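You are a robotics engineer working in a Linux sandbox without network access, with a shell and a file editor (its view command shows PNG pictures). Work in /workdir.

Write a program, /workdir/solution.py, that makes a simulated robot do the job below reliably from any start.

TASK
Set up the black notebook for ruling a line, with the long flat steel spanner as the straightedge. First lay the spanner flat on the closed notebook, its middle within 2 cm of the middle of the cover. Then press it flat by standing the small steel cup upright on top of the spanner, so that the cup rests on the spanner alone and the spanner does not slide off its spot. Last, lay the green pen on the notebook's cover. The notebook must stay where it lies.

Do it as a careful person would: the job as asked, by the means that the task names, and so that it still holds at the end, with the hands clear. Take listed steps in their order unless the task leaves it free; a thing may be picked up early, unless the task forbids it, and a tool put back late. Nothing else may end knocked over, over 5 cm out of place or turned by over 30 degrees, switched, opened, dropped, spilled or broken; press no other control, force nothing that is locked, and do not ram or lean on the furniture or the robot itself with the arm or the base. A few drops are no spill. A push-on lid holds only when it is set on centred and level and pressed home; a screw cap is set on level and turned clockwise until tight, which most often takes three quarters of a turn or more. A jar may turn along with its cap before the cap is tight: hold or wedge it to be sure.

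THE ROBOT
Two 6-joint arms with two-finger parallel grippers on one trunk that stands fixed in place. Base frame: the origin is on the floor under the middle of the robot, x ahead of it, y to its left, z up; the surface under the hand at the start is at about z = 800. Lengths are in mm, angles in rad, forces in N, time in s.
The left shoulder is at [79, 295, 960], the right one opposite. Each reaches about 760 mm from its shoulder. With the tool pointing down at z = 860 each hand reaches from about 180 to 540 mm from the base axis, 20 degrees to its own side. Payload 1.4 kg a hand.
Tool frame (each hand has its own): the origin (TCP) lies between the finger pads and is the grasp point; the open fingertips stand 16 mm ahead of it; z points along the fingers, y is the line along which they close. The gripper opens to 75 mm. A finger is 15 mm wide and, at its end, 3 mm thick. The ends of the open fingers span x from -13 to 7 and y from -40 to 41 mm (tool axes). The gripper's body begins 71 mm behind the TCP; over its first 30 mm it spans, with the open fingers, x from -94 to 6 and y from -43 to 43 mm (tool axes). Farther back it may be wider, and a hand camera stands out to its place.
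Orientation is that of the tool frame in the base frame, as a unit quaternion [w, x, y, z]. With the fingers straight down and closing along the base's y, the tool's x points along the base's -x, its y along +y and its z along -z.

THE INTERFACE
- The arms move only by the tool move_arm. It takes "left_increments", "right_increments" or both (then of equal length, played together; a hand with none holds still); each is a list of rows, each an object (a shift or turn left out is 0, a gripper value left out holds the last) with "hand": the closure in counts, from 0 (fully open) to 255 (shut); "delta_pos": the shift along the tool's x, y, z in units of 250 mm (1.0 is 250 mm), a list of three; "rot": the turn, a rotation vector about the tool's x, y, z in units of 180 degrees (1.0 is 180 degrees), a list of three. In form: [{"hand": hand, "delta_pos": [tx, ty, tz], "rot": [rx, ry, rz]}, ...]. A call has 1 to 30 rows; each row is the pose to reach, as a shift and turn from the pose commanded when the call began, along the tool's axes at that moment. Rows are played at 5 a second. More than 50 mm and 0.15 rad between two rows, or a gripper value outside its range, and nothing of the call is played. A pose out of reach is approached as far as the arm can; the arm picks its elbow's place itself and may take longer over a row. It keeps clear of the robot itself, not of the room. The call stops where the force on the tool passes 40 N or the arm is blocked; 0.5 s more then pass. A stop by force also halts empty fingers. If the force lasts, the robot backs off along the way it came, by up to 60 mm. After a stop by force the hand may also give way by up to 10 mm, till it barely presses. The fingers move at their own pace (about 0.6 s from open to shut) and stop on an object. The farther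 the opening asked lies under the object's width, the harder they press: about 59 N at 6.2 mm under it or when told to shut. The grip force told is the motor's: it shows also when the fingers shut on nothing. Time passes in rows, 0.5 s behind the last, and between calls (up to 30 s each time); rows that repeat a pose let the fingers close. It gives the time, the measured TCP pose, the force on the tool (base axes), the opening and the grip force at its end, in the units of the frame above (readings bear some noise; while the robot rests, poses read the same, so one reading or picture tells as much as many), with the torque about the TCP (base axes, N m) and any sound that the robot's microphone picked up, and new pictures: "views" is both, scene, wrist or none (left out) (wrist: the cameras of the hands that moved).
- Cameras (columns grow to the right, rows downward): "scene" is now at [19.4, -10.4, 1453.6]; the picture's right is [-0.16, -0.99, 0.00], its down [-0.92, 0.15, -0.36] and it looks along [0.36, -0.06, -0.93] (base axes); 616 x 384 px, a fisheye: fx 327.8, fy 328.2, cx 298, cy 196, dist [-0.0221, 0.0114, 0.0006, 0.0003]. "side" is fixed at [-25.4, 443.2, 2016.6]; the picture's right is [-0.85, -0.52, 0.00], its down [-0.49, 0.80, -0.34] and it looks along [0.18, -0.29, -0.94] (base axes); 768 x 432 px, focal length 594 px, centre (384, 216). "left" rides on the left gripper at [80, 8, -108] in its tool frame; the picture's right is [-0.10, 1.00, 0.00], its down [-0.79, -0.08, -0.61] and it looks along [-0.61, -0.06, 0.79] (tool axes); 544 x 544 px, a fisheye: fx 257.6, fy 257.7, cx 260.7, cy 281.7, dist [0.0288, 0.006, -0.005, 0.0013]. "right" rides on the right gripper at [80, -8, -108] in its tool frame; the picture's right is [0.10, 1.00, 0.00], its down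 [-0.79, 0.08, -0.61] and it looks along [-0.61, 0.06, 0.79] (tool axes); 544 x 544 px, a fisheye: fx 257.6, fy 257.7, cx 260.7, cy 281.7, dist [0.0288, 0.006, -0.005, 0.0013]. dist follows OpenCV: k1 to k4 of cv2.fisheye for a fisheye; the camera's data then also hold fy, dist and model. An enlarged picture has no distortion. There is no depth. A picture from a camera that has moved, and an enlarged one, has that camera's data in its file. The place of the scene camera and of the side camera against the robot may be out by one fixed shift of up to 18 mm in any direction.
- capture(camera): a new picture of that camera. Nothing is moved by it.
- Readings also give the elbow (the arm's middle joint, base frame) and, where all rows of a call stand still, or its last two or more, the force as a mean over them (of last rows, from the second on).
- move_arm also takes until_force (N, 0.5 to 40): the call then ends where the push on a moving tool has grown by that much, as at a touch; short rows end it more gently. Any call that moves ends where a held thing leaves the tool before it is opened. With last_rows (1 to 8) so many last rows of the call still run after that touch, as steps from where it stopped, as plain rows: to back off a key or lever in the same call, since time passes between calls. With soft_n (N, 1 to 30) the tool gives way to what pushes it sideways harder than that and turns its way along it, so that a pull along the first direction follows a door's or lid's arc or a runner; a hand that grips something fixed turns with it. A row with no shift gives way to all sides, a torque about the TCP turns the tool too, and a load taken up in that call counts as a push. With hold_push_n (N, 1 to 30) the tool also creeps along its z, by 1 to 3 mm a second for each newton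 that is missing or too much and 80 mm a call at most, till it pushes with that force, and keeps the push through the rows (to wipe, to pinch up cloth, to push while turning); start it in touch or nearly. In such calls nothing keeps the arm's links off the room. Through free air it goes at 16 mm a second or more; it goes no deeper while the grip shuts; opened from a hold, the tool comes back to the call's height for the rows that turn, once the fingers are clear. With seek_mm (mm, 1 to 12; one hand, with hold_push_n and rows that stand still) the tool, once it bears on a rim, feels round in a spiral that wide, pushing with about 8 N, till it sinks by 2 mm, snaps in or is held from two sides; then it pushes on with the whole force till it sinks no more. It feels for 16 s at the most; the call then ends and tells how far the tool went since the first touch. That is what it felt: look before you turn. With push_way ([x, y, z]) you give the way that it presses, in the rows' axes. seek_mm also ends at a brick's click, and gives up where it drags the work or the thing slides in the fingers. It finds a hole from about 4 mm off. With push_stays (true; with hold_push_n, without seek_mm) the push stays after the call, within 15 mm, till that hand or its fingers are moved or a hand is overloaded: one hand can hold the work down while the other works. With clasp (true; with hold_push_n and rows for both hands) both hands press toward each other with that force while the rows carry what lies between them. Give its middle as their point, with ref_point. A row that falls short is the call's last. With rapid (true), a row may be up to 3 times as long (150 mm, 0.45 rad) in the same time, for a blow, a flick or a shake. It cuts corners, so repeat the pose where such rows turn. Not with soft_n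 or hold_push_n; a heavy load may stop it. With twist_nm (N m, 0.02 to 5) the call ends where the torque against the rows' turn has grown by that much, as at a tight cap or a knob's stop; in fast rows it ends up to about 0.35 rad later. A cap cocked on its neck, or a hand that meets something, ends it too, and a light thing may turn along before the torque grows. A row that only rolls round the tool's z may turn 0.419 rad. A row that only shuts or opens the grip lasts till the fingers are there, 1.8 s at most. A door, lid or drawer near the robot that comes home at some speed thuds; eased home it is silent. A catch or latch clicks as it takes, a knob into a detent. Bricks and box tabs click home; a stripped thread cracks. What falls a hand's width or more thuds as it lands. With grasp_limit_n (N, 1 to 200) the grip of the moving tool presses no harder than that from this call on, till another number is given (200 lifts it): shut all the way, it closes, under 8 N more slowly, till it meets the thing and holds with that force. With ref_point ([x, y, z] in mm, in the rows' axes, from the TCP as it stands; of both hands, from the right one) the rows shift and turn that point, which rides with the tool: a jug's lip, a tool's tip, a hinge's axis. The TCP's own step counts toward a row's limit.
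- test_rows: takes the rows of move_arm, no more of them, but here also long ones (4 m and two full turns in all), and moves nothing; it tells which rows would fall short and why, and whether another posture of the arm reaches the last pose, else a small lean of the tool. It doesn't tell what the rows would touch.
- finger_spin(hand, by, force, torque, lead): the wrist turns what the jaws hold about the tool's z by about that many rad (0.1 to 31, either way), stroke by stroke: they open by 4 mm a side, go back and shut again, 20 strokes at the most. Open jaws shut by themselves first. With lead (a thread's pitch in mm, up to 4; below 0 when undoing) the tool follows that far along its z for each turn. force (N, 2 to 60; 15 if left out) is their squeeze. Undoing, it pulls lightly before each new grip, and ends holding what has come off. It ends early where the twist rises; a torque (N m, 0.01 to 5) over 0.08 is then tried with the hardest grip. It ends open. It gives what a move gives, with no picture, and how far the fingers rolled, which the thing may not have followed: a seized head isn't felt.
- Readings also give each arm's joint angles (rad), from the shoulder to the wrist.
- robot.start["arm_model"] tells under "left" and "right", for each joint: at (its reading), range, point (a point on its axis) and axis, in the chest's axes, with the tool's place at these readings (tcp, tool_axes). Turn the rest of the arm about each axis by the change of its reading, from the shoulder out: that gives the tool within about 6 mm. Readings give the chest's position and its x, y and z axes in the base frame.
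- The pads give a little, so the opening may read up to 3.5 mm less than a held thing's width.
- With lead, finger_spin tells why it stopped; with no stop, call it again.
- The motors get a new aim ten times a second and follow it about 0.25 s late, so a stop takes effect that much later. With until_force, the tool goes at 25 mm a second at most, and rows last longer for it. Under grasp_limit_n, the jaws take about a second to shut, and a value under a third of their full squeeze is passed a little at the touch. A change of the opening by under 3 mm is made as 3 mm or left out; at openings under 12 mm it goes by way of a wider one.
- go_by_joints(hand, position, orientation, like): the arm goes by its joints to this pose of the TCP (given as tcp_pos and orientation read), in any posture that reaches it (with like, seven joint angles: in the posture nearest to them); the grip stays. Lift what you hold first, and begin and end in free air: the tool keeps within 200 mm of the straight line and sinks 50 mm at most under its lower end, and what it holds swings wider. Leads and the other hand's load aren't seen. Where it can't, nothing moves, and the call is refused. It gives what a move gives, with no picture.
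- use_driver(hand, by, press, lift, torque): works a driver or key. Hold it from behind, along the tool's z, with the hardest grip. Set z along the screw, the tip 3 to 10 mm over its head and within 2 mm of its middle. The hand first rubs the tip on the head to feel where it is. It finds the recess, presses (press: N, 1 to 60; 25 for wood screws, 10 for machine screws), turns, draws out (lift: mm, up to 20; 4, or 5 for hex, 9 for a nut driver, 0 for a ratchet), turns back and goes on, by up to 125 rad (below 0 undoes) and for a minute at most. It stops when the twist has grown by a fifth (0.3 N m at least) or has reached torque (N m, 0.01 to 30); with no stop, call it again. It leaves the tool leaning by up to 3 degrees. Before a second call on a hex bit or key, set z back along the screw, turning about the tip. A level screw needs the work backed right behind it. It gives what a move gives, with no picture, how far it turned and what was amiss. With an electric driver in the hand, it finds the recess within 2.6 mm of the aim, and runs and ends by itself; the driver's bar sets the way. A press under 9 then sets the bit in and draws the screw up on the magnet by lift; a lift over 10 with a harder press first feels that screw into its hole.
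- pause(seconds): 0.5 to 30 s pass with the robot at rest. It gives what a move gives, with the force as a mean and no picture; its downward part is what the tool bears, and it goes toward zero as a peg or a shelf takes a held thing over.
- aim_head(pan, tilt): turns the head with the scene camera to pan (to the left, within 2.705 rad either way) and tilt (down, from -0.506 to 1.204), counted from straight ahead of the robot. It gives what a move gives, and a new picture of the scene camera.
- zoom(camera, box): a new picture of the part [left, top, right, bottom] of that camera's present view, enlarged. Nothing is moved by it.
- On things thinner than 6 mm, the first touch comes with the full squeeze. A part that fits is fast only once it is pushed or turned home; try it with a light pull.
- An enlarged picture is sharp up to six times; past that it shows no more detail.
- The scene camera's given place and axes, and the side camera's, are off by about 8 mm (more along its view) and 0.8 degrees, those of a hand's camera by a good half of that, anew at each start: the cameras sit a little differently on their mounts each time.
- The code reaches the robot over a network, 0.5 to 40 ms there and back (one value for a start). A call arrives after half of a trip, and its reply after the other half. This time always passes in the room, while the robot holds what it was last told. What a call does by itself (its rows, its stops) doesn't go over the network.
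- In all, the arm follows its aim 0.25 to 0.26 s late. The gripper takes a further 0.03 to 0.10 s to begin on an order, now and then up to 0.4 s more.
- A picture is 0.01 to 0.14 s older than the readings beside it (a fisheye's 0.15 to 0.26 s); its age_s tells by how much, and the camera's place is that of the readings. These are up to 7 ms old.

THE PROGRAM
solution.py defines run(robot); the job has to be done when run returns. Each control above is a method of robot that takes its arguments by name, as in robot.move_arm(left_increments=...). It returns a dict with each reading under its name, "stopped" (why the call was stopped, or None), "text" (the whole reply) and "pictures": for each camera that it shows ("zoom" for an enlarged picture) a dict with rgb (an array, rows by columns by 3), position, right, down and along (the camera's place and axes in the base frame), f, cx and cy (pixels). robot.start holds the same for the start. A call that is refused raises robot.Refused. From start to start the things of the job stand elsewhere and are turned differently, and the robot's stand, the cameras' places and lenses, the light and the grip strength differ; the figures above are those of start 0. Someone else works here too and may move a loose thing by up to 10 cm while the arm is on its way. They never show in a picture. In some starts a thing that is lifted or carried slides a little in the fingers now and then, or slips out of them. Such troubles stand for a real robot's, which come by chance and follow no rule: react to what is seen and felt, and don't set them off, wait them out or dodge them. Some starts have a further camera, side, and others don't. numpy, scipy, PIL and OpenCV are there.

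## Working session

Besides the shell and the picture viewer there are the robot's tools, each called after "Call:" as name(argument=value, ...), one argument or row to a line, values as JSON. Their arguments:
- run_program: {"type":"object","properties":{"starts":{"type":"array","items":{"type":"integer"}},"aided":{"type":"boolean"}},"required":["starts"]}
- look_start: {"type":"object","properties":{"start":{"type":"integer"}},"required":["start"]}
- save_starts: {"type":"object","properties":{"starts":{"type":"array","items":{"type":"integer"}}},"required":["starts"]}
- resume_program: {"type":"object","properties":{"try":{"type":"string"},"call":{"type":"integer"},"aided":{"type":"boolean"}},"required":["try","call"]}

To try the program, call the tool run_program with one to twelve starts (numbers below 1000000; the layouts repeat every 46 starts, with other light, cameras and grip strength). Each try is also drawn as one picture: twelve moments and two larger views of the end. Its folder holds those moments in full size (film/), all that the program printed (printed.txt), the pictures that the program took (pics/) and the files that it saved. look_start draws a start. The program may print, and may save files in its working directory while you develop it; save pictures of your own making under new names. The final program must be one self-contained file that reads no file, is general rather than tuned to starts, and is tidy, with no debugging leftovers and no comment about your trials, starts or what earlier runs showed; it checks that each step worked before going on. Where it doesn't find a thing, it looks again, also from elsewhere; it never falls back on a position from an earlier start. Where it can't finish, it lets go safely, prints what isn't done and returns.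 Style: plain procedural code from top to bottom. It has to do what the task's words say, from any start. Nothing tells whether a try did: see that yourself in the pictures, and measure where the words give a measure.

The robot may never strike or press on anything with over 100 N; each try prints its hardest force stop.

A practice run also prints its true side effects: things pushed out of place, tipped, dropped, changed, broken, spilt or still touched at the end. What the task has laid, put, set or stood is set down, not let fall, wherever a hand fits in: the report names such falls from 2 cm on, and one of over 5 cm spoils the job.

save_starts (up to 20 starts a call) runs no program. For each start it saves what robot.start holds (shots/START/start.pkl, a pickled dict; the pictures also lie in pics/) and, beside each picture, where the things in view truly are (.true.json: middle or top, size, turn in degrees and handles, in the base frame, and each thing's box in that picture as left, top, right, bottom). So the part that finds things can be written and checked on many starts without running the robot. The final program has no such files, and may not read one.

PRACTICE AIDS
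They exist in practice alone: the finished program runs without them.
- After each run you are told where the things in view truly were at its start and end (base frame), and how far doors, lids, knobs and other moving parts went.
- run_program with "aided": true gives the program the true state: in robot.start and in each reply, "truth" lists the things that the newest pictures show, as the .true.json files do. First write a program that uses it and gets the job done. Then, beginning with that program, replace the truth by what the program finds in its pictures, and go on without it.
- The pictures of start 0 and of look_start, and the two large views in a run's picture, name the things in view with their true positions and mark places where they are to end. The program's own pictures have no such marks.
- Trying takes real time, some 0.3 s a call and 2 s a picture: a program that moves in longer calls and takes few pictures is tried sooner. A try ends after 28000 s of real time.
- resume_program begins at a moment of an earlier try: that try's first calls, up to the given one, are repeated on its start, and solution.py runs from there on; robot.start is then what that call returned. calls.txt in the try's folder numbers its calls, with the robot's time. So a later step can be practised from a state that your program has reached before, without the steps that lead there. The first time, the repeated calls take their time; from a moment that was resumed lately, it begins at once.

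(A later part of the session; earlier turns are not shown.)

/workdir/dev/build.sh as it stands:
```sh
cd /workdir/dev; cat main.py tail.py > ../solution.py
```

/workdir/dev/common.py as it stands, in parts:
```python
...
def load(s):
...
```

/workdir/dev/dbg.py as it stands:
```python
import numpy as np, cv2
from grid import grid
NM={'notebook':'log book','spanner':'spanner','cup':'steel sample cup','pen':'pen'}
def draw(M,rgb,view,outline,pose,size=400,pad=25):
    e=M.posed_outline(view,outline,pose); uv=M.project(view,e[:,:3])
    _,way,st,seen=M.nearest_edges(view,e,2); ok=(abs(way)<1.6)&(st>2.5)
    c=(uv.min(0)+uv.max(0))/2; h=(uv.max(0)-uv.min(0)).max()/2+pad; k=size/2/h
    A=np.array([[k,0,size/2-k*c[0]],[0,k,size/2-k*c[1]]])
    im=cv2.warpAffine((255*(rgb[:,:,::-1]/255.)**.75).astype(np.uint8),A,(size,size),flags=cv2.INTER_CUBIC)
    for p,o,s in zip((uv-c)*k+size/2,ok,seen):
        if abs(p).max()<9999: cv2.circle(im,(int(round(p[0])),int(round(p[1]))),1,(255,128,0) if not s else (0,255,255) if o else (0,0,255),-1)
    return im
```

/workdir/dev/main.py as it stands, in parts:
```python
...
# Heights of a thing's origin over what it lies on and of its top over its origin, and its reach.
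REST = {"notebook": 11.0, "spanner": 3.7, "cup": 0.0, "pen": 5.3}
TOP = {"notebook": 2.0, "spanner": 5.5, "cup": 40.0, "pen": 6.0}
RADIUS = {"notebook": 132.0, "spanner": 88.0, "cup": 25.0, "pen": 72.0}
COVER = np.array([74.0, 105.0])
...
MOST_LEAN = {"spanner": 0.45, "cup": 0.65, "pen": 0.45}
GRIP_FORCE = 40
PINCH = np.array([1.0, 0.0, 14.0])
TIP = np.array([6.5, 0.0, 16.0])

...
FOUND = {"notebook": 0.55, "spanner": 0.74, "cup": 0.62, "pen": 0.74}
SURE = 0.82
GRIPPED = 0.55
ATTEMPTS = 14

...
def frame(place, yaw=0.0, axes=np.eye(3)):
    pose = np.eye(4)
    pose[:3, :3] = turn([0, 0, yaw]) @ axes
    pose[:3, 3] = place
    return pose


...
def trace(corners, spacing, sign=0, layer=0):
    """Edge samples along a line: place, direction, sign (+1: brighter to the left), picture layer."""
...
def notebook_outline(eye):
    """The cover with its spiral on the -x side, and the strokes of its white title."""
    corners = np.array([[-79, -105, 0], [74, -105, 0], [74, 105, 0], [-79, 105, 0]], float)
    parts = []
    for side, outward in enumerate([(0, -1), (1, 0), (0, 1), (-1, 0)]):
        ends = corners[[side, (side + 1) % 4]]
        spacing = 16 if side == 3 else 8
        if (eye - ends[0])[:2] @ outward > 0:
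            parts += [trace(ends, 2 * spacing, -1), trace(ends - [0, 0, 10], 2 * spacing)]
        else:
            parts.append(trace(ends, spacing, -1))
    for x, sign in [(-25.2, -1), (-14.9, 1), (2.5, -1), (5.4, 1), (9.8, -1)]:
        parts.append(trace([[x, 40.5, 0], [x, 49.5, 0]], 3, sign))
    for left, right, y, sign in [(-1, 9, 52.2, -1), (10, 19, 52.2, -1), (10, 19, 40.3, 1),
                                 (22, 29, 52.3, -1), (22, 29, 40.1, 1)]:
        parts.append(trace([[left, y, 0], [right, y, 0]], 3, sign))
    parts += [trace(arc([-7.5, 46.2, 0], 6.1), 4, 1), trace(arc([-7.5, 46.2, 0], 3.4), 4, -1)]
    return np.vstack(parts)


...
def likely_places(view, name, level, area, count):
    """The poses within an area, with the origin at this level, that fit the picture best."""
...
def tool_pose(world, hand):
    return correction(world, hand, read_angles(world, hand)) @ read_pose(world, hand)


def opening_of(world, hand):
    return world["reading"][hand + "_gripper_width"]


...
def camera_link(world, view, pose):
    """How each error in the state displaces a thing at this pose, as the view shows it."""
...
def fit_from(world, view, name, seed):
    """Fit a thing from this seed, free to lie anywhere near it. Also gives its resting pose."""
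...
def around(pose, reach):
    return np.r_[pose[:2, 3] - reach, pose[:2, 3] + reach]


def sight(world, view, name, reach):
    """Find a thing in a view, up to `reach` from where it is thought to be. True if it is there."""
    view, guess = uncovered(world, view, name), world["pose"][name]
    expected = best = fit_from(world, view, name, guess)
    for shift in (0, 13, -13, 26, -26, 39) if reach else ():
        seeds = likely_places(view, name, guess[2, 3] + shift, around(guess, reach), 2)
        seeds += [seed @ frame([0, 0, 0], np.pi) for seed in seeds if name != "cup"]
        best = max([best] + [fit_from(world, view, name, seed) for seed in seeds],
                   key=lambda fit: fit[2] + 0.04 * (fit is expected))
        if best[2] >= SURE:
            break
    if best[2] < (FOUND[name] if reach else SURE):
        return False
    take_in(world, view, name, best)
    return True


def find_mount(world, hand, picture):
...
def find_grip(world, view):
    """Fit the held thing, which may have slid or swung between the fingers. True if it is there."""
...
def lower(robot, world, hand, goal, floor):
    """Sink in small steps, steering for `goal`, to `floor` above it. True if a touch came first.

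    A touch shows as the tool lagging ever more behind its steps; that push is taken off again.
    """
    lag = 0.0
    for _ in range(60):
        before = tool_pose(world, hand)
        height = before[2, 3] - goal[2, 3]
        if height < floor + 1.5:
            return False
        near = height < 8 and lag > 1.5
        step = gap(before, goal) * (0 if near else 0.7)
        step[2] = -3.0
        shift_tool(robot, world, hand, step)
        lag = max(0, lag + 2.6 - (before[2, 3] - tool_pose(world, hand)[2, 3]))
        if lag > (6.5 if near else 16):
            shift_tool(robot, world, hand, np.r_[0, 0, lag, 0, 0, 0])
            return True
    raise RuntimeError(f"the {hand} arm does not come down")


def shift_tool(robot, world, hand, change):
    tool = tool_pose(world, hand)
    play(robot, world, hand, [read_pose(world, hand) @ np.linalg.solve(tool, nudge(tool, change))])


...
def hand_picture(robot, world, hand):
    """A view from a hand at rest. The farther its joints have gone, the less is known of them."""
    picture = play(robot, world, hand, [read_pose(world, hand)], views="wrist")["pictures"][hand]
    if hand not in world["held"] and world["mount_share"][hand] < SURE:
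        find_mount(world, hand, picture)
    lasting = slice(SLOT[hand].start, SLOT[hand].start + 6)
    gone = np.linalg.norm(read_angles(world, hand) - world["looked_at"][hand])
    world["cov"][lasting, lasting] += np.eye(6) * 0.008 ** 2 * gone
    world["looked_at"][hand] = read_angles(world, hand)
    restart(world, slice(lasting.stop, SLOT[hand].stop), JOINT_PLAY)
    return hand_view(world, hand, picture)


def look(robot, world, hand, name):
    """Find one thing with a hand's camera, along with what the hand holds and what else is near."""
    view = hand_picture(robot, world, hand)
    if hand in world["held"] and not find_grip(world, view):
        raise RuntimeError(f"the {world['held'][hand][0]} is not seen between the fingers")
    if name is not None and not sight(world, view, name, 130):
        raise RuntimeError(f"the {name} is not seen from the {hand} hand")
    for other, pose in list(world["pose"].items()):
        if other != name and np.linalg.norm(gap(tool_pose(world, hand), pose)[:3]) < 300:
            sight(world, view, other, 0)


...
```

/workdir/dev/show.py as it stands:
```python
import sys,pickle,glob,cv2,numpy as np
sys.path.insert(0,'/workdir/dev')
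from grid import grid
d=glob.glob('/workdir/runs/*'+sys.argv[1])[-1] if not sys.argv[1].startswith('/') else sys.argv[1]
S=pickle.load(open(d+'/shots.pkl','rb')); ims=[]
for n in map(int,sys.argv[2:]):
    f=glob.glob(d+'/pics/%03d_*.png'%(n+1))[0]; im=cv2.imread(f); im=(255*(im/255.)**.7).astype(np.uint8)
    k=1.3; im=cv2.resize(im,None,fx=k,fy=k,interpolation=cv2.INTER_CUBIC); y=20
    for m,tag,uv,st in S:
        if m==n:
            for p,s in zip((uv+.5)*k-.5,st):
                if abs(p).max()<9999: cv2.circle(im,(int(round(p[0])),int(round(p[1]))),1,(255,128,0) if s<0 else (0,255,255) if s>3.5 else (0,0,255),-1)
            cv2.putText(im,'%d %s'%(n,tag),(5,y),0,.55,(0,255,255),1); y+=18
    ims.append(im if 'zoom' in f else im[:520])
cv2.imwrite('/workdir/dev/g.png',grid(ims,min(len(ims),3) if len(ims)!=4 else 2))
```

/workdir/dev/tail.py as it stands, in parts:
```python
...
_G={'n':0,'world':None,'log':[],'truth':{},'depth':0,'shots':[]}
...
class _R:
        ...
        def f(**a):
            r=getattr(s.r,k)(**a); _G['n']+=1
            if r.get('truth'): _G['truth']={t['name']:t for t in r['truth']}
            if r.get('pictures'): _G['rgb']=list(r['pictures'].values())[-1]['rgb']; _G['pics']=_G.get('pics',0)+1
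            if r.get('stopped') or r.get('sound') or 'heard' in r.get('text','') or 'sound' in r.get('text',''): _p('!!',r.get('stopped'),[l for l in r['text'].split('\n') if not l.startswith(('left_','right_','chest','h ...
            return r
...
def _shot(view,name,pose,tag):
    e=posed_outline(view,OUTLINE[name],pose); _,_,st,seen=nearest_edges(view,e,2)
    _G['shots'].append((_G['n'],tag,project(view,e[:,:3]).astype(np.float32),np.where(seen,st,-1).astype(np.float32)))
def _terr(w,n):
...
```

```bash
cd /workdir; grep -n 'pick_up pen' runs/008_start5/trace.txt; awk '/pick_up pen/{c++} c==1' runs/008_start5/trace.txt | grep -v 'sight -> left \(cup\|span\|noteb\)\|sight -> right \(cup\|span\|noteb\)' | cut -c1-150 | head -60; python -c "
import json
for t in json.load(open('shots/5/pics/000_scene.true.json')) if 0 else []: pass
"; ls shots/5 shots/5/pics | head -20
```

```text
616:#518 pick_up pen
713:#607 pick_up pen
#518 pick_up pen
  #519 set_fingers -> 75: 74.9 0.0N
  #520 go -> left [ 308.1 -160.1  942.1] miss[ 7.  -1.1  5.1 -0.8  0.1  0.6] F[ 0.8 -0.8 -0.4] t=638.5
  #521 sight -> left pen 1.00 [ 333.5 -202.7  805.1    0.     0. ] err[-8.5 -0.7  0.1] truth[342.0, -202.0, 805.0] yaw 144.0 tilt 0
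  #522 set_fingers -> 34: 34.0 0.1N
  #523 go -> left [ 329.2 -199.6  851.6] miss[ 2.2 -0.2  2.8 -0.4 -0.2  0.1] F[-6.1 13.3 -1.8] t=642.6
  #525 go -> left [ 329.2 -199.6  843. ] miss[ 0.6 -1.7  2.5 -0.2 -0.1  0. ] F[-4.7  8.1 -1.4] t=644.3
  #526 sight -> left pen 1.00 [ 333.5 -203.1  805.1    0.     0. ] err[-8.5 -1.1  0.1] truth[342.0, -202.0, 805.0] yaw 144.0 tilt 0
  #527 shift_tool -> . [ 2.  -0.4 -3. ] at [ 326.9 -196.7  836.7] F[-6.2 12.6 -1.6]
  #528 shift_tool -> . [ 1.7 -2.4 -3. ] at [ 328.3 -203.4  839.2] F[-3.   7.7  0. ]
  #529 shift_tool -> . [ 0.7  2.3 -3. ] at [ 328.5 -201.3  833.2] F[ 1.5 -2.  -0.1]
  #530 shift_tool -> . [ 0.6  0.8 -3. ] at [ 328.9 -201.5  835.4] F[-2.4  7.1 -0.2]
  #531 shift_tool -> . [ 0.3  1.  -3. ] at [ 328.  -200.2  829. ] F[ 2.5 -4.9  1.2]
  #532 shift_tool -> . [ 0.9  0.1 -3. ] at [ 329.  -199.5  822.2] F[  5.6 -13.3  -0.3]
  #533 shift_tool -> . [ 0.3 -0.4 -3. ] at [ 328.2 -199.4  821.2] F[-1.8  3.1  0.6]
  #534 shift_tool -> . [ 0. -0. -3.] at [ 328.2 -199.5  821.1] F[ 0.  -1.7  1.4]
  #535 shift_tool -> . [ 0. -0. -3.] at [ 328.  -199.8  821. ] F[ 2.9 -7.3  3.1]
  #536 shift_tool -> . [0.  0.  6.6] at [ 328.5 -199.1  821.3] F[ 0.2  1.7 -0.6]
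  #536 lower -> True floor -15 miss[-0.9  1.   4.3  0.2  0.1  0.1] F[ 0.2  1.7 -0.6] t=652.7
  #537 sight -> left pen 0.99 [ 333.6 -203.4  805.    -0.     0. ] err[-8.4 -1.4  0. ] truth[342.0, -202.0, 805.0] yaw 144.0 tilt 0
  #538 set_fingers -> 0: 8.9 36.9N
  #540 shift_tool -> . [0. 0. 6.] at [ 325.  -198.8  823.2] F[ 1.  -1.7 -0.7]
  #541 shift_tool -> . [ 0.4 -1.1  6. ] at [ 326.  -199.1  827.5] F[  6.6 -14.   -0.1]
  #542 shift_tool -> . [-0.3 -0.9  6. ] at [ 325.1 -197.8  830.7] F[-1.5  2.7 -1.6]
  #543 shift_tool -> . [ 0.4 -1.8  6. ] at [ 326.4 -201.5  844.7] F[  4.5 -10.1   0.4]
  #544 go -> left [ 325.6 -200.4  847.4] miss[ 0.7 -1.3  5.3 -0.6 -0.3  0. ] F[ 3.2 -7.1  0.5] t=660.4
  #545 find_grip -> True 0.97 pos[-3.1 -0.6 20. ] up[-24.7   0.1 -51.7] w 8.6 err[-4.1 -3.7  0. ] truth[342.0, -205.0, 837.0] tilt 3
#545 set_down notebook
  #546 go -> left [ 328.8 -201.3  857.8] miss[ 0.1  0.2  0.5 -0.2 -0.  -0. ] F[-4.   7.  -2.2] t=662.0
  #547 go -> left [277.2 233.1 858.6] miss[-0.5  1.   1.2  1.  -0.1  0.2] F[ 2.4 -2.2  0.1] t=667.1
  #548 find_grip -> True 0.86 pos[-2.9 -0.7 20. ] up[-24.7   0.1 -51.7] w 8.6 err[-15.2  -7.6  -3.3] truth[293.0, 231.0, 846.0] tilt 3
  #548 look -> held rel [ -0.9  -0.7  57.3 -49.  -26.4  31.7]
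  #549 shift_tool -> . [-2.   0.8 -3. ] at [277.4 231.9 858.1] F[-1.7  0.1  1.1]
  #550 shift_tool -> . [-0.4  0.9 -3. ] at [276.6 232.7 856.5] F[ 0.7 -0.3  0.6]
  #551 shift_tool -> . [ 0.2  0.3 -3. ] at [275.7 232.9 852. ] F[-0.8 -0.9  1.8]
  #552 shift_tool -> . [ 0.8  0.1 -3. ] at [275.2 233.  848.3] F[-1.1 -0.2  0.2]
  #553 shift_tool -> . [ 1.1  0.1 -3. ] at [278.2 232.7 847. ] F[-3.9 -0.6  1.3]
  #554 shift_tool -> . [-1.   0.3 -3. ] at [278.6 232.5 844.4] F[1.  0.4 1.7]
  #555 shift_tool -> . [-1.3  0.4 -3. ] at [276.6 233.3 841.8] F[-0.6 -0.6  2.5]
  #556 shift_tool -> . [ 0.1 -0.1 -3. ] at [277.1 233.  838.2] F[-0.1  1.4  3.2]
  #557 shift_tool -> . [-0.2  0.1 -3. ] at [276.4 233.  835.3] F[-0.1  0.5  1.2]
  #558 shift_tool -> . [ 0.3  0.1 -3. ] at [276.6 232.9 833.1] F[-0.9 -0.7  4.8]
  #559 shift_tool -> . [ 0.1  0.2 -3. ] at [276.9 233.  832.3] F[ 0.3 -0.4  3.9]
  #560 shift_tool -> . [-0.  0. -3.] at [280.5 230.8 831.3] F[-0.8 -0.4  6.6]
  #561 shift_tool -> . [-0.  0. -3.] at [280.5 230.4 830.5] F[-2.6  1.  10.1]
  #562 shift_tool -> . [-0.  0. -3.] at [280.6 230.5 830. ] F[-4.4  1.4 15.9]
  #563 shift_tool -> . [0.  0.  7.7] at [280.6 230.1 830.8] F[-2.2  0.1  4.3]
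  #563 lower -> True floor -25 miss[ 3.8 -3.  -2.2 -1.  -0.7 -0.1] F[-2.2  0.1  4.3] t=680.1
  #564 find_grip -> False 0.57 pos[-2.9 -0.7 20. ] up[-24.7   0.1 -51.7] w 8.6 err[-13.6  -9.6  -4.1] truth[295.0, 229.0, 818.0] tilt 2
  #564 RAISE the pen is not seen between the fingers
#564 get_clear left
  #564 set_down None
    #566 go -> left [280.2 230.9 864.7] miss[-0.1  0.6  0.8  0.5 -0.2 -0. ] F[-2.4  0.8 -2.8] t=682.8
    #569 go -> left [ 324.9 -196.2  861.6] miss[ 0.2 -0.2 -1.7 -0.1 -0.1 -0.1] F[ 1.6 -1.1 -0.1] t=689.2
    #570 find_grip -> True 1.00 pos[-4.4 -0.6 21.1] up[-24.7   0.1 -51.7] w 8.6 err[-4.6 -9.6 -0.1] truth[340.0, -195.0, 843.0] tilt 2
    #571 shift_tool -> . [-1.3  0.8 -3. ] at [ 323.5 -196.   860.7] F[ 0.9 -2.  -1.5]
    #572 shift_tool -> . [-0.1  0.5 -3. ] at [ 323.4 -196.1  854.4] F[ 4.1 -7.9  1.7]
    #573 shift_tool -> . [ 0.   0.6 -3. ] at [ 323.8 -196.4  852.7] F[ 4.1 -6.6  0.5]
    #574 shift_tool -> . [-0.3  0.8 -3. ] at [ 323.  -194.6  847.1] F[ 4.  -9.1  0.4]
    #575 shift_tool -> . [ 0.3 -0.5 -3. ] at [ 323.2 -196.1  845.8] F[ 0.7  1.1 -0.1]
shots/5:
pics
start.pkl

shots/5/pics:
000_left.json
000_left.png
000_left.true.json
000_right.json
000_right.png
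000_right.true.json
000_scene.json
000_scene.png
000_scene.true.json
000_side.json
000_side.png
000_side.true.json
```

```bash
cd /workdir; tail -22 runs/008_start5/trace.txt | grep -v shift_tool | cut -c1-170; python - <<'E'
import json
d=json.load(open('shots/5/pics/000_scene.true.json'))
for t in (d if isinstance(d,list) else d['things']):
    if t['name'] in('log book','spanner','pen','steel sample cup'): print(t)
E
cat dev/t3.py
```

```text
  #652 find_grip -> True 0.57 pos[ 0.3 -0.2 18.2] up[-23.1   0.  -52.4] w 8.9 err[-13.6  -7.8  -3.8] truth[290.0, 231.0, 818.0] tilt 18
  #652 sight -> left notebook 0.62 [324.4 254.9 810.8  -0.1   0.1] err[-13.    1.3   0.3] truth[334.0, 253.0, 806.0] yaw 9.0 tilt 0
  #652 sight -> left spanner 0.84 [334.2 257.1 815.6  -0.4  -0.9] err[-12.5   1.3  -1.4] truth[348.0, 256.0, 817.0] yaw -80.0 tilt 1
  #652 look -> held rel [  0.2   1.5  57.3 -52.1 -24.7   3.5]
  #652 release left
    #653 set_fingers -> 16: 15.8 0.3N
    #654 set_fingers -> 27: 26.7 0.0N
    #659 go -> left [276.1 229.7 886. ] miss[-1.1 -1.4 -1.2  0.1  0.1  0.1] F[ 0.3  1.2 -3.7] t=774.1
#659 survey t=774.1
  #660 go -> left [ 250.  480. 1000.] miss[ 1.3 -1.2  1.9 -0.5 -0.6 -0.2] F[-4.2 -2.9 -2.9] t=778.1
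  #662 sight -> head notebook 0.93 [324.5 254.8 810.8  -0.1   0.1] err[-13.    1.3   0.3] truth[334.0, 253.0, 806.0] yaw 9.0 tilt 0
  #663 sight -> head cup 0.92 [335.6 255.2 818.7  -0.    2.9] err[-12.4   1.2  -0.3] truth[349.0, 254.0, 839.0] yaw -80.0 tilt 3
  #664 sight -> head spanner 0.98 [334.2 257.  815.7  -0.4  -0.8] err[-11.5   1.2  -1.3] truth[347.0, 256.0, 817.0] yaw -80.0 tilt 1
  #665 sight -> head pen 0.96 [276.2 231.8 816.1  -0.5  -0.1] err[-12.8   0.8  -1.9] truth[289.0, 231.0, 818.0] yaw 99.0 tilt 18
#665 in_place -> spanner True [9.9 0.5 4.9]
#665 in_place -> cup True [2.  1.1 3.1]
#665 in_place -> pen True [-51.4 -15.    5.2]
#665 END pictures 133
{'name': 'spanner', 'centre': [358.0, -31.0, 804.0], 'size': [174.0, 30.0, 9.0], 'yaw': 0.0, 'tilt': 1, 'foot_top_z': [798.0, 809.0], 'handles': [[359.0, -32.0, 804.0]], 'box': [361, 278, 388, 346]}
{'name': 'log book', 'centre': [332.0, 253.0, 806.0], 'size': [155.0, 210.0, 13.0], 'yaw': 10.0, 'tilt': 0, 'foot_top_z': [800.0, 813.0], 'box': [201, 244, 305, 319]}
{'name': 'steel sample cup', 'centre': [427.0, 25.0, 820.0], 'size': [48.0, 47.0, 40.0], 'yaw': 2.0, 'tilt': 0, 'foot_top_z': [800.0, 840.0], 'box': [350, 261, 373, 286]}
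{'name': 'pen', 'centre': [342.0, -202.0, 805.0], 'size': [142.0, 12.0, 10.0], 'yaw': 144.0, 'tilt': 0, 'foot_top_z': [800.0, 810.0], 'box': [421, 316, 462, 354]}
import pickle,glob,time,sys
import main as M
from main import *
from dbg import *
np.set_printoptions(suppress=True,linewidth=200,precision=1)
def err(w,n,T):
    c=np.array(T[NM[n]]['centre'],float); p=w['pose'][n]
    q=carried(p,np.array({'notebook':[-3.5,0,-4.5],'cup':[0,0,20.],'spanner':[0,1.3,0],'pen':[0,0,0]}[n]))
    return (q-c), 0 if n=='cup' else np.degrees(wrap(yaw_of(p)-np.radians(T[NM[n]]['yaw'])))
last=[None]
_t=M.take_in
def take(w,v,n,f):
    last[0]=(v,f); _t(w,v,n,f)
M.take_in=take
ims=[];maps=[]
for f in sorted(glob.glob('../runs/007_*/log.pkl')):
    L=pickle.load(open(f,'rb')); T={t['name']:t for t in L[3]['truth']}
    t0=time.time(); w=new_world(L[0]); out=f.split('/')[2][9:]+' m %.2f %.2f'%tuple(w['mount_share'].values())
    wide=dict(make_view(L[4]['pictures']['zoom']),camera='head')
    for n in ("notebook","cup",'spanner','pen'):
        v=placed_view(w,wide)
        seeds=likely_places(v,n,TABLE+REST[n],WORK_AREA,3)
        expect(w,n,seeds[0])
        ok=sight(w,dict(make_view(L[5+THINGS.index(n)]['pictures']['zoom']),camera='head'),n,50)
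        out+=' | %s %s %.2f'%(n[:3],'' if ok else 'MISS',last[0][1][2])
    map_table(w,wide); im=cv2.remap(L[4]['pictures']['zoom']['rgb'][:,:,::-1].copy(),project(placed_view(w,wide),level_grid(WORK_AREA,TABLE)).astype(np.float32),None,1)
    im[w['bare'],1]|=64; im[w['clutter'],2]=200; t1=time.time()
    for n in STEPS:
        try:
            h,lean,g,seat,base=plan_move(w,n); out+=' [%s %.2f %s]'%(h[0],lean,base and base[:3])
            if not base:
                a,b=cells_of(carried(seat,np.array([[-RADIUS[n],0,0],[RADIUS[n],0,0]])))[:,::-1]; cv2.line(im,tuple(map(int,a)),tuple(map(int,b)),(255,255,0) if n=='pen' else (255,0,255),2)
        except RuntimeError as e: out+=' [none]'
    out+=' %.1fs'%(time.time()-t1); maps.append(im[::-1,::-1])
    for (i,h,n) in [(9,'left','notebook'),(10,'left','cup'),(12,'right','pen'),(13,'right','spanner')]:
        w['reading']=L[i]; sl=SLOT[h]; restart(w,slice(sl.start+6,sl.stop),JOINT_PLAY)
        w['cov'][sl.start:sl.start+6,sl.start:sl.start+6]+=np.eye(6)*.008**2;v=hand_view(w,h,L[i]['pictures'][h]); last[0]=None
        ok=sight(w,v,n,130)
        out+=' || %s %s'%(n[:3],'%.2f'%last[0][1][2] if ok else 'MISS')
        if not ok or last[0][1][2]<.8: ims.append(draw(M,L[i]['pictures'][h]['rgb'],uncovered(w,v,n),OUTLINE[n],w['pose'][n]))
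    print(out,round(time.time()-t0,1)); print('     ',*['%s %.1f'%err(w,n,T) for n in THINGS])
if ims: cv2.imwrite('g.png',grid(ims[:16],4))
cv2.imwrite('g2.png',grid(maps,3))
```

```bash
cd /workdir/dev; cp main.py main_v1.py; python t3.py 2>&1 | cut -c1-220 | grep -v '^   ' | sed 's/\[.*\] [0-9.]*s//' ; python - <<'E'
import re
s=open('main.py').read()
s=s.replace('corners = np.array([[-79, -105, 0], [74, -105, 0], [74, 105, 0], [-79, 105, 0]], float)','corners = np.c_[COVER * [[-1, -1], [1, -1], [1, 1], [-1, 1]], np.zeros(4)]')
s=s.replace('REST = {"notebook": 11.0','REST = {"notebook": 12.5').replace('TOP = {"notebook": 2.0','TOP = {"notebook": 1.0')
s=s.replace('trace(ends - [0, 0, 10], 2 * spacing)','trace(ends - [0, 0, 11.5], 2 * spacing)')
open('main.py','w').write(s)
E
python t3.py 2>&1 | cut -c1-220 | grep -v '^   ' | sed 's/\[.*\] [0-9.]*s//'
```

```text
12 m 0.94 0.98 | not  0.86 | cup  0.97 | spa  0.94 | pen  0.96  || not 0.98 || cup 0.83 || pen 0.90 || spa 0.95 3.7
17 m 0.77 0.88 | not  0.92 | cup  0.97 | spa  0.97 | pen  0.87  || not 0.93 || cup 0.97 || pen 0.84 || spa 0.97 3.5
2 m 0.90 1.00 | not  0.86 | cup  0.93 | spa  0.98 | pen  0.91  || not 0.96 || cup 0.96 || pen 1.00 || spa 0.97 3.1
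21 m 0.91 0.98 | not  0.77 | cup  0.87 | spa  0.90 | pen  0.91  || not 0.68 || cup 0.91 || pen 0.84 || spa 0.99 5.0
25 m 0.86 1.00 | not  0.92 | cup  0.93 | spa  0.98 | pen  1.00  || not 0.98 || cup 0.98 || pen 0.96 || spa 0.97 2.5
28 m 0.94 0.97 | not  0.70 | cup  0.89 | spa  0.93 | pen  0.99  || not 0.90 || cup 0.83 || pen 0.97 || spa 1.00 12.6
32 m 0.85 0.92 | not  0.83 | cup  0.95 | spa  0.96 | pen  1.00  || not 0.79 || cup 0.86 || pen 0.97 || spa 0.98 4.2
35 m 0.89 0.86 | not  0.83 | cup  0.94 | spa  0.93 | pen  1.00  || not 0.83 || cup 0.96 || pen 0.95 || spa 0.92 2.5
39 m 0.80 0.97 | not  0.96 | cup  0.92 | spa  0.89 | pen  0.99  || not 0.96 || cup 1.00 || pen 0.99 || spa 0.99 3.7
44 m 0.76 1.00 | not  0.87 | cup  0.86 | spa  0.94 | pen  0.99  || not 0.92 || cup 0.96 || pen 1.00 || spa 0.98 3.8
5 m 0.97 0.86 | not  0.93 | cup  0.92 | spa  0.98 | pen  1.00  || not 0.77 || cup 0.82 || pen 1.00 || spa 0.95 3.1
8 m 0.98 0.88 | not  0.98 | cup  0.97 | spa  0.91 | pen  0.88  || not 0.96 || cup 0.87 || pen 1.00 || spa 0.98 3.2
12 m 0.94 0.98 | not  0.91 | cup  0.96 | spa  0.96 | pen  0.96  || not 0.98 || cup 0.83 || pen 0.89 || spa 0.95 3.3
17 m 0.77 0.88 | not  0.97 | cup  0.97 | spa  0.96 | pen  0.87  || not 0.94 || cup 0.95 || pen 0.83 || spa 0.97 3.3
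2 m 0.90 1.00 | not  0.84 | cup  0.93 | spa  0.98 | pen  0.91  || not 0.99 || cup 0.96 || pen 0.98 || spa 0.97 2.9
21 m 0.91 0.98 | not  0.70 | cup  0.88 | spa  0.89 | pen  0.92  || not 0.63 || cup 0.93 || pen 0.84 || spa 0.99 4.8
25 m 0.86 1.00 | not  0.95 | cup  0.94 | spa  0.99 | pen  1.00  || not 1.00 || cup 0.98 || pen 0.96 || spa 0.98 2.8
28 m 0.94 0.97 | not  0.75 | cup  0.89 | spa  0.93 | pen  0.99  || not 0.88 || cup 0.83 || pen 0.96 || spa 1.00 13.6
32 m 0.85 0.92 | not  0.89 | cup  0.95 | spa  0.96 | pen  1.00  || not 0.85 || cup 0.86 || pen 0.97 || spa 0.98 3.6
35 m 0.89 0.86 | not  0.83 | cup  0.95 | spa  0.92 | pen  1.00  || not 0.87 || cup 0.97 || pen 0.95 || spa 0.92 2.7
39 m 0.80 0.97 | not  0.98 | cup  0.92 | spa  0.89 | pen  0.99  || not 0.88 || cup 1.00 || pen 0.98 || spa 0.99 4.0
44 m 0.76 1.00 | not  0.83 | cup  0.86 | spa  0.93 | pen  0.97  || not 0.92 || cup 0.96 || pen 1.00 || spa 0.98 3.9
5 m 0.97 0.86 | not  0.95 | cup  0.92 | spa  0.99 | pen  1.00  || not 0.78 || cup 0.82 || pen 1.00 || spa 0.95 3.4
8 m 0.98 0.88 | not  0.85 | cup  0.95 | spa  0.87 | pen  0.88  || not 0.98 || cup 0.87 || pen 1.00 || spa 0.98 3.6
```

```bash
cd /workdir/dev; python - <<'E'
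s=open('main.py').read()
def rep(a,b):
    global s
    assert s.count(a)==1,(s.count(a),a)
    s=s.replace(a,b)
rep('''SURE = 0.82
''','''SURE = {"notebook": 0.7, "spanner": 0.82, "cup": 0.82, "pen": 0.82, "fingers": 0.82}
''')
rep('''    expected = best = fit_from(world, view, name, guess)
    for shift in (0, 13, -13, 26, -26, 39) if reach else ():
        seeds = likely_places(view, name, guess[2, 3] + shift, around(guess, reach), 2)
        seeds += [seed @ frame([0, 0, 0], np.pi) for seed in seeds if name != "cup"]
        best = max([best] + [fit_from(world, view, name, seed) for seed in seeds],
                   key=lambda fit: fit[2] + 0.04 * (fit is expected))
        if best[2] >= SURE:
            break
    if best[2] < (FOUND[name] if reach else SURE):
''','''    expected = best = fit_from(world, view, name, guess)
    steady = name == "notebook" and view["camera"] != "head"
    link = camera_link(world, view, guess)[2]
    for shift in (0, 13, -13, 26, -26, 39) if reach else ():
        if (abs(shift) > 14 + 2 * np.sqrt(link @ world["cov"] @ link)
                or best[2] >= SURE[name] and (shift or steady)):
            break
        seeds = likely_places(view, name, guess[2, 3] + shift, around(guess, reach), 2)
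        seeds += [seed @ frame([0, 0, 0], np.pi) for seed in seeds if name != "cup"]
        best = max([best] + [fit_from(world, view, name, seed) for seed in seeds
                             if not steady or seed[:3, 0] @ guess[:3, 0] > 0],
                   key=lambda fit: fit[2] + 0.04 * (fit is expected))
    if best[2] < (FOUND if reach else SURE)[name]:
''')
rep('world["mount_share"][hand] < SURE:','world["mount_share"][hand] < SURE["fingers"]:')
rep('''    A touch shows as the tool lagging ever more behind its steps; that push is taken off again.
''','''    A touch shows as the tool lagging ever more behind its steps; that push is taken off again.
    Friction also makes it lag, so the higher the tool still is, the more lag or force is asked for.
''')
rep('''        if lag > (6.5 if near else 16):
''','''        if lag > np.clip(6.5 + 2.5 * height, 6.5, 16) or lag > 3 and upward_force(world, hand) > 8:
''')
rep('''def shift_tool(robot, world, hand, change):
    tool = tool_pose(world, hand)
''','''def shift_tool(robot, world, hand, change):
    tool = tool_pose(world, hand)
    change = np.clip(change, -LONGEST_STEP, LONGEST_STEP)
''')
rep('''GRIP_FORCE = 40
''','''GRIP_FORCE = 40
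LONGEST_STEP = np.array([15, 15, 20, 0.06, 0.06, 0.06])
''')
rep('''def opening_of(world, hand):''','''def upward_force(world, hand):
    return world["reading"][hand + "_wrist_force"][2]


def opening_of(world, hand):''')
rep('''    if hand in world["held"] and not find_grip(world, view):
        raise RuntimeError(f"the {world['held'][hand][0]} is not seen between the fingers")
''','''    if hand in world["held"] and not find_grip(world, view) and world["held"][hand][0] == "cup":
        raise RuntimeError("the cup is not seen between the fingers")
''')
rep('ATTEMPTS = 14','ATTEMPTS = 20')
open('main.py','w').write(s)
t=open('tail.py').read()
t=t.replace("_G['shots'].append((_G['n'],tag,","_G['shots'].append(((_G['n'],_G.get('pics',0)),tag,")
open('tail.py','w').write(t)
t=open('show.py').read()
t=t.replace("    f=glob.glob(d+'/pics/%03d_*.png'%(n+1))[0];","    F=sorted((f for f in glob.glob(d+'/pics/*.png') if int(f.split('/')[-1].split('_')[0])>0),key=lambda f:int(f.split('/')[-1].split('_')[0])); f=F[[m[1] for m,*_ in S if m[0]==n][0]-1];").replace("if m==n:","if m[0]==n:")
open('show.py','w').write(t)
E
sh build.sh; python -c "import ast;ast.parse(open('../solution.py').read())"; python t3.py 2>&1 | cut -c1-220 | grep -v '^   ' | sed 's/\[.*\] [0-9.]*s//'
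```

```text
12 m 0.94 0.98 | not  0.91 | cup  0.96 | spa  0.96 | pen  0.96  || not 0.98 || cup 0.83 || pen 0.89 || spa 0.95 3.7
17 m 0.77 0.88 | not  0.97 | cup  0.97 | spa  0.96 | pen  0.87  || not 0.94 || cup 0.95 || pen 0.83 || spa 0.97 3.4
2 m 0.90 1.00 | not  0.84 | cup  0.93 | spa  0.98 | pen  0.91  || not 0.99 || cup 0.96 || pen 0.98 || spa 0.97 2.9
21 m 0.91 0.98 | not  0.70 | cup  0.88 | spa  0.89 | pen  0.92  || not 0.63 || cup 0.93 || pen 0.84 || spa 0.99 4.9
25 m 0.86 1.00 | not  0.95 | cup  0.94 | spa  0.99 | pen  1.00  || not 1.00 || cup 0.98 || pen 0.96 || spa 0.98 2.7
28 m 0.94 0.97 | not  0.75 | cup  0.89 | spa  0.93 | pen  0.99  || not 0.70 || cup 0.73 || pen 0.98 || spa 1.00 13.2
32 m 0.85 0.92 | not  0.89 | cup  0.95 | spa  0.96 | pen  1.00  || not 0.85 || cup 0.86 || pen 0.97 || spa 0.98 3.9
35 m 0.89 0.86 | not  0.83 | cup  0.95 | spa  0.92 | pen  1.00  || not 0.87 || cup 0.97 || pen 0.95 || spa 0.92 2.9
39 m 0.80 0.97 | not  0.98 | cup  0.92 | spa  0.89 | pen  0.99  || not 0.88 || cup 1.00 || pen 0.98 || spa 0.99 4.4
44 m 0.76 1.00 | not  0.83 | cup  0.86 | spa  0.93 | pen  0.97  || not 0.92 || cup 0.96 || pen 1.00 || spa 0.98 4.3
5 m 0.97 0.86 | not  0.95 | cup  0.92 | spa  0.99 | pen  1.00  || not 0.78 || cup 0.82 || pen 1.00 || spa 0.95 2.7
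8 m 0.98 0.88 | not  0.85 | cup  0.95 | spa  0.87 | pen  0.88  || not 0.98 || cup 0.87 || pen 1.00 || spa 0.98 3.9
```

```bash
cd /workdir/dev; python - <<'E'
s=open('main.py').read()
def rep(a,b):
    global s
    assert s.count(a)==1,(s.count(a),a)
    s=s.replace(a,b)
rep('SURE = {"notebook": 0.7, "spanner": 0.82, "cup": 0.82, "pen": 0.82, "fingers": 0.82}','SURE = 0.82')
rep('''    steady = name == "notebook" and view["camera"] != "head"
    link = camera_link(world, view, guess)[2]
    for shift in (0, 13, -13, 26, -26, 39) if reach else ():
        if (abs(shift) > 14 + 2 * np.sqrt(link @ world["cov"] @ link)
                or best[2] >= SURE[name] and (shift or steady)):
            break
''','''    may_flip = name != "notebook" or view["camera"] == "head"
    link = camera_link(world, view, guess)[2]
    for shift in (0, 13, -13, 26, -26, 39) if reach else ():
        if shift and best[2] >= SURE or abs(shift) > 14 + 2 * np.sqrt(link @ world["cov"] @ link):
            break
''')
rep('if not steady or seed','if may_flip or seed')
rep('(FOUND if reach else SURE)[name]','(FOUND[name] if reach else SURE)')
rep('SURE["fingers"]','SURE')
open('main.py','w').write(s)
E
sh build.sh; cat > summ.py <<'E'
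import sys,glob,re
for d in sorted(glob.glob('/workdir/runs/%s_*'%sys.argv[1]),key=lambda d:int(d.split('start')[1])):
    try: T=open(d+'/trace.txt').read().split('\n')
    except Exception: print(d,'no trace'); continue
    ev=[]
    for l in T:
        l=l.strip()
        m=re.match(r'#(\d+) (plan_move|RAISE|!!|END|in_place) ?(.*)',l)
        if not m: continue
        n,k,r=m.groups()
        if k=='plan_move':
            w=r.split(); ev.append('\n   %s:%s/%s %s>%s'%(n,w[1],w[2][0],w[4],w[-1][:4]))
        elif k=='RAISE': ev.append('[%s %s]'%(n,r[:60]))
        elif k=='!!' and 'left the tool' not in r: ev.append('(%s %s)'%(n,r[:90] if not r.startswith('None') else re.findall(r"'[^']*(?:sound|heard)[^']*'",r)))
        elif k=='END': ev.append('END '+n)
    last=[re.sub(r'.*in_place -> ','',l) for l in T if 'in_place' in l][-3:]
    print(d.split('/')[-1],*ev,'\n  ',*last,'|',open(d+'/printed.txt').read().strip().split('\n')[-1][:150])
E
python summ.py 008
```

```text
008_start5 
   8:spanner/l 0.15>note [48 the spanner slipped out of the fingers] 
   60:spanner/l 0.15>note [67 the spanner is not seen from the left hand] 
   79:spanner/l 0.15>note [125 the left hand does not come to rest over its goal] 
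   161:spanner/l 0.15>note [203 the spanner slipped out of the fingers] 
   215:spanner/l 0.15>note 
   313:spanner/l 0.15>note [357 the left hand does not come to rest over its goal] 
   393:spanner/l 0.15>note 
   452:cup/l 0.15>span 
   518:pen/l 0.45>note [564 the pen is not seen between the fingers] 
   607:pen/l 0.45>note END 665 
   spanner True [9.9 0.5 4.9] cup True [2.  1.1 3.1] pen True [-51.4 -15.    5.2] | The job is done.
```

Call:
run_program(
  starts=[0,1,12,28],
  aided=true,
)

```text
start 0: the program ran to its end; ended at 219 s after 229 calls; force stops 0; side effects: none; picture: runs/009_start0/film.png
truly, at the start (base frame, mm): spanner middle [362.0, -17.0, 804.0], turned 0.0 degrees; log book middle [331.0, 289.0, 806.0], turned 126.0 degrees; steel sample cup middle [412.0, 79.0, 820.0], turned -29.0 degrees; pen middle [315.0, -155.0, 805.0], turned 44.0 degrees; jar lid middle [515.0, 240.0, 859.0], turned -90.0 degrees; jar lid middle [515.0, 155.0, 859.0], turned -90.0 degrees; vial cap middle [501.0, 332.0, 865.0], turned -90.0 degrees; iron ore jar middle [515.0, 240.0, 831.0], turned -90.0 degrees; rejected sample vial middle [501.0, 332.0, 835.0], turned -90.0 degrees; limestone jar middle [515.0, 155.0, 831.0], turned -90.0 degrees; vial cap middle [501.0, 374.0, 865.0], turned -90.0 degrees; dosed sample vial middle [501.0, 374.0, 835.0], turned -90.0 degrees; vial cap middle [501.0, 416.0, 865.0], turned -90.0 degrees; sample vial middle [501.0, 416.0, 835.0], turned -90.0 degrees; small vial rack middle [522.0, 395.0, 821.0], turned -90.0 degrees; vial cap middle [501.0, 458.0, 865.0], turned -90.0 degrees
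truly, at the end (base frame, mm): spanner middle [332.0, 288.0, 817.0], turned 36.0 degrees; log book middle [329.0, 292.0, 806.0], turned 126.0 degrees; steel sample cup middle [334.0, 287.0, 839.0], turned 8.0 degrees; pen middle [310.0, 350.0, 817.0], turned -144.0 degrees; vial cap middle [501.0, 458.0, 865.0], turned -90.0 degrees; vial cap middle [501.0, 416.0, 865.0], turned -90.0 degrees; vial cap middle [501.0, 374.0, 865.0], turned -90.0 degrees; sample vial middle [501.0, 458.0, 835.0], turned -90.0 degrees; sample vial middle [501.0, 416.0, 835.0], turned -90.0 degrees; rear mixer button middle [529.0, 526.0, 856.0], slid to -0.0 (shut 0.0, open 4.0); dosed sample vial middle [501.0, 374.0, 835.0], turned -90.0 degrees; vial cap middle [501.0, 332.0, 865.0], turned -90.0 degrees; front mixer button middle [529.0, 574.0, 856.0], slid to -0.0 (shut 0.0, open 4.0); small vial rack middle [522.0, 395.0, 821.0], turned -90.0 degrees; rejected sample vial middle [501.0, 332.0, 835.0], turned -90.0 degrees; blank vial middle [543.0, 458.0, 835.0], turned -90.0 degrees
truly, parts that move: rear mixer button slides from 0 (shut) to 4 (open) mm: -0 at the start, -0 to -0 on the way, -0 at the end; front mixer button slides from 0 (shut) to 4 (open) mm: -0 at the start, -0 to -0 on the way, -0 at the end; cup drawer slides from 0 (shut) to 400 (open) mm: 0 at the start, 0 to 0 on the way, 0 at the end; bench scale tare button slides from 0 (shut) to 2 (open) mm: -0 at the start, -0 to -0 on the way, -0 at the end; oven switch turns from 0 (shut) to 60 (open) degrees: 0 at the start, 0 to 0 on the way, 0 at the end; oven temperature dial turns from 0 (shut) to 270 (open) degrees: 0 at the start, 0 to 0 on the way, 0 at the end; oven door turns from 0 (shut) to 110 (open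) degrees: 0 at the start, 0 to 0 on the way, 0 at the end; flux cupboard door turns from 0 (shut) to 110 (open) degrees: 0 at the start, 0 to 0 on the way, 0 at the end
the cup has been moved
The job is done.

start 1: the program ran to its end; ended at 311 s after 333 calls; force stops 0; side effects: none; picture: runs/009_start1/film.png
truly, at the start (base frame, mm): spanner middle [345.0, -176.0, 804.0], turned 0.0 degrees; log book middle [436.0, 125.0, 806.0], turned -30.0 degrees; steel sample cup middle [441.0, -68.0, 820.0], turned 23.0 degrees; pen middle [420.0, -348.0, 805.0], turned -87.0 degrees; cup drawer middle [437.0, 44.0, 662.0], slid to 0.0 (shut 0.0, open 400.0); jar lid middle [642.0, 25.0, 859.0], turned -90.0 degrees; jar lid middle [642.0, 110.0, 859.0], turned -90.0 degrees; limestone jar middle [642.0, 25.0, 831.0], turned -90.0 degrees; vial cap middle [628.0, 202.0, 865.0], turned -90.0 degrees; iron ore jar middle [642.0, 110.0, 831.0], turned -90.0 degrees; rejected sample vial middle [628.0, 202.0, 835.0], turned -90.0 degrees; vial cap middle [628.0, 244.0, 865.0], turned -90.0 degrees; sponge middle [657.0, -150.0, 816.0]; dosed sample vial middle [628.0, 244.0, 835.0], turned -90.0 degrees; oven door middle [686.0, -371.0, 1144.0], turned to 0.0 degrees (shut 0.0, open 110.0); vial cap middle [628.0, 286.0, 865.0], turned -90.0 degrees
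truly, at the end (base frame, mm): spanner middle [444.0, 116.0, 817.0], turned 61.0 degrees; log book middle [436.0, 125.0, 806.0], turned -30.0 degrees; steel sample cup middle [445.0, 114.0, 839.0], turned 82.0 degrees; pen middle [377.0, 124.0, 818.0], turned 61.0 degrees; grams dial middle [579.0, 578.0, 860.0], turned to 0.0 degrees (shut 0.0, open 100.0); doser dial middle [579.0, 642.0, 860.0], turned to 0.0 degrees (shut 0.0, open 135.0); vial drawer middle [437.0, 546.0, 662.0], slid to 0.0 (shut 0.0, open 400.0); extraction switch middle [579.0, 710.0, 860.0], turned to 60.0 degrees (shut 0.0, open 60.0); vial cap middle [628.0, 328.0, 865.0], turned -90.0 degrees; emergency stop button middle [660.0, 430.0, 874.0], slid to 0.0 (shut 0.0, open 8.0); sample vial middle [628.0, 328.0, 835.0], turned -90.0 degrees; vial cap middle [628.0, 286.0, 865.0], turned -90.0 degrees
truly, parts that move: cup drawer slides from 0 (shut) to 400 (open) mm: 0 at the start, 0 to 0 on the way, 0 at the end; oven door turns from 0 (shut) to 110 (open) degrees: 0 at the start, 0 to 0 on the way, 0 at the end; front mixer button slides from 0 (shut) to 4 (open) mm: -0 at the start, -0 to -0 on the way, -0 at the end; dose button slides from 0 (shut) to 4 (open) mm: -0 at the start, -0 to -0 on the way, -0 at the end; rear mixer button slides from 0 (shut) to 4 (open) mm: -0 at the start, -0 to -0 on the way, -0 at the end; grams dial turns from 0 (shut) to 100 (open) degrees: 0 at the start, 0 to 0 on the way, 0 at the end; vial drawer slides from 0 (shut) to 400 (open) mm: 0 at the start, 0 to 0 on the way, 0 at the end; doser dial turns from 0 (shut) to 135 (open) degrees: 0 at the start, 0 to 0 on the way, 0 at the end
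the cup is not seen between the fingers
the cup is not seen between the fingers
The job is done.

start 12: the program ran to its end; ended at 309 s after 347 calls; force stops 0; side effects: none; picture: runs/009_start12/film.png
truly, at the start (base frame, mm): spanner middle [390.0, -162.0, 804.0], turned 0.0 degrees; log book middle [425.0, 211.0, 806.0], turned -22.0 degrees; steel sample cup middle [529.0, -91.0, 820.0], turned -109.0 degrees; pen middle [427.0, -358.0, 805.0], turned -45.0 degrees; cup drawer middle [487.0, 44.0, 662.0], slid to 0.0 (shut 0.0, open 400.0); jar lid middle [665.0, 25.0, 859.0], turned -90.0 degrees; sponge middle [680.0, -150.0, 816.0]; jar lid middle [665.0, 110.0, 859.0], turned -90.0 degrees; limestone jar middle [665.0, 25.0, 831.0], turned -90.0 degrees; iron ore jar middle [665.0, 110.0, 831.0], turned -90.0 degrees; vial cap middle [651.0, 202.0, 865.0], turned -90.0 degrees
truly, at the end (base frame, mm): spanner middle [432.0, 208.0, 817.0], turned 69.0 degrees; log book middle [421.0, 212.0, 806.0], turned -22.0 degrees; steel sample cup middle [431.0, 208.0, 839.0], turned 0.0 degrees; pen middle [364.0, 206.0, 817.0], turned 67.0 degrees; front mixer button middle [629.0, 474.0, 856.0], slid to -0.0 (shut 0.0, open 4.0); rear mixer button middle [629.0, 426.0, 856.0], slid to -0.0 (shut 0.0, open 4.0); dose button middle [629.0, 522.0, 856.0], slid to -0.0 (shut 0.0, open 4.0); grams dial middle [629.0, 578.0, 860.0], turned to 0.0 degrees (shut 0.0, open 100.0); vial drawer middle [487.0, 546.0, 662.0], slid to 0.0 (shut 0.0, open 400.0); doser dial middle [629.0, 642.0, 860.0], turned to 0.0 degrees (shut 0.0, open 135.0)
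truly, parts that move: cup drawer slides from 0 (shut) to 400 (open) mm: 0 at the start, 0 to 0 on the way, 0 at the end; front mixer button slides from 0 (shut) to 4 (open) mm: -0 at the start, -0 to -0 on the way, -0 at the end; dose button slides from 0 (shut) to 4 (open) mm: -0 at the start, -0 to -0 on the way, -0 at the end; rear mixer button slides from 0 (shut) to 4 (open) mm: -0 at the start, -0 to -0 on the way, -0 at the end; grams dial turns from 0 (shut) to 100 (open) degrees: 0 at the start, 0 to 0 on the way, 0 at the end; vial drawer slides from 0 (shut) to 400 (open) mm: 0 at the start, 0 to 0 on the way, 0 at the end; doser dial turns from 0 (shut) to 135 (open) degrees: 0 at the start, 0 to 0 on the way, 0 at the end; bench scale tare button slides from 0 (shut) to 2 (open) mm: -0 at the start, -0 to -0 on the way, -0 at the end
The job is done.

start 28: the program ran to its end; ended at 404 s after 448 calls; force stops 0; side effects: none; picture: runs/009_start28/film.png
truly, at the start (base frame, mm): spanner middle [496.0, -173.0, 804.0], turned 0.0 degrees; log book middle [540.0, 113.0, 806.0], turned 9.0 degrees; steel sample cup middle [539.0, -82.0, 820.0], turned -61.0 degrees; pen middle [547.0, -363.0, 805.0], turned -140.0 degrees; cup drawer middle [487.0, 44.0, 662.0], slid to 0.0 (shut 0.0, open 400.0); jar lid middle [683.0, 25.0, 859.0], turned -90.0 degrees; sponge middle [698.0, -150.0, 816.0]; jar lid middle [683.0, 110.0, 859.0], turned -90.0 degrees; limestone jar middle [683.0, 25.0, 831.0], turned -90.0 degrees
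truly, at the end (base frame, mm): spanner middle [554.0, 117.0, 817.0], turned -80.0 degrees; log book middle [540.0, 113.0, 806.0], turned 9.0 degrees; steel sample cup middle [555.0, 117.0, 839.0], turned -105.0 degrees; pen middle [489.0, 136.0, 818.0], turned 99.0 degrees; rear mixer button middle [629.0, 426.0, 856.0], slid to -0.0 (shut 0.0, open 4.0); grams dial middle [629.0, 578.0, 860.0], turned to 0.0 degrees (shut 0.0, open 100.0); vial drawer middle [487.0, 546.0, 662.0], slid to 0.0 (shut 0.0, open 400.0); doser dial middle [629.0, 642.0, 860.0], turned to 0.0 degrees (shut 0.0, open 135.0)
truly, parts that move: cup drawer slides from 0 (shut) to 400 (open) mm: 0 at the start, 0 to 0 on the way, 0 at the end; front mixer button slides from 0 (shut) to 4 (open) mm: -0 at the start, -0 to -0 on the way, -0 at the end; dose button slides from 0 (shut) to 4 (open) mm: -0 at the start, -0 to -0 on the way, -0 at the end; rear mixer button slides from 0 (shut) to 4 (open) mm: -0 at the start, -0 to -0 on the way, -0 at the end; grams dial turns from 0 (shut) to 100 (open) degrees: 0 at the start, 0 to 0 on the way, 0 at the end; vial drawer slides from 0 (shut) to 400 (open) mm: 0 at the start, 0 to 0 on the way, 0 at the end; doser dial turns from 0 (shut) to 135 (open) degrees: 0 at the start, 0 to 0 on the way, 0 at the end; oven door turns from 0 (shut) to 110 (open) degrees: 0 at the start, 0 to 0 on the way, 0 at the end
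the spanner has been moved
the cup is not between the fingers
The job is done.
```

```bash
cd /workdir/dev; python summ.py 009
```

```text
009_start0 
   8:spanner/l 0.15>note 
   72:cup/l 0.15>span [80 the cup has been moved] 
   93:cup/l 0.15>span 
   160:pen/l 0.25>note END 229 
   spanner True [-9.6 -0.1  4.1] cup True [ 0.4 -0.4  3.1] pen True [ 54.4 -20.8   5.3] | The job is done.
009_start1 
   8:spanner/r 0.45>note 
   95:cup/l 0.35>span [125 the cup is not seen between the fingers] [130 the cup is not seen between the fingers] 
   164:cup/l 0.35>span 
   264:pen/r 0.35>note END 333 
   spanner True [ 9.5 -2.9  3.5] cup True [-2.5  0.9  5. ] pen True [-55.3 -31.5   5.1] | The job is done.
009_start12 
   8:spanner/r 0.15>None 
   72:spanner/l 0.15>note 
   136:cup/l 0.65>span 
   209:pen/r 0.15>None 
   277:pen/l 0.15>note END 347 
   spanner True [9.4 1.  3.7] cup True [-0.9  0.6  3.5] pen True [-55.2 -28.3   5. ] | The job is done.
009_start28 
   8:spanner/r 0.15>None [17 the spanner has been moved] 
   28:spanner/r 0.15>None 
   95:spanner/l 0.45>note 
   154:cup/l 0.65>span [176 the cup is not between the fingers] 
   191:cup/l 0.65>span 
   314:pen/r 0.15>None 
   384:pen/l 0.15>note END 448 
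   spanner True [9.7 2.6 4.6] cup True [0.5 1.4 2.8] pen True [-50.8  30.7   5.3] | The job is done.
```

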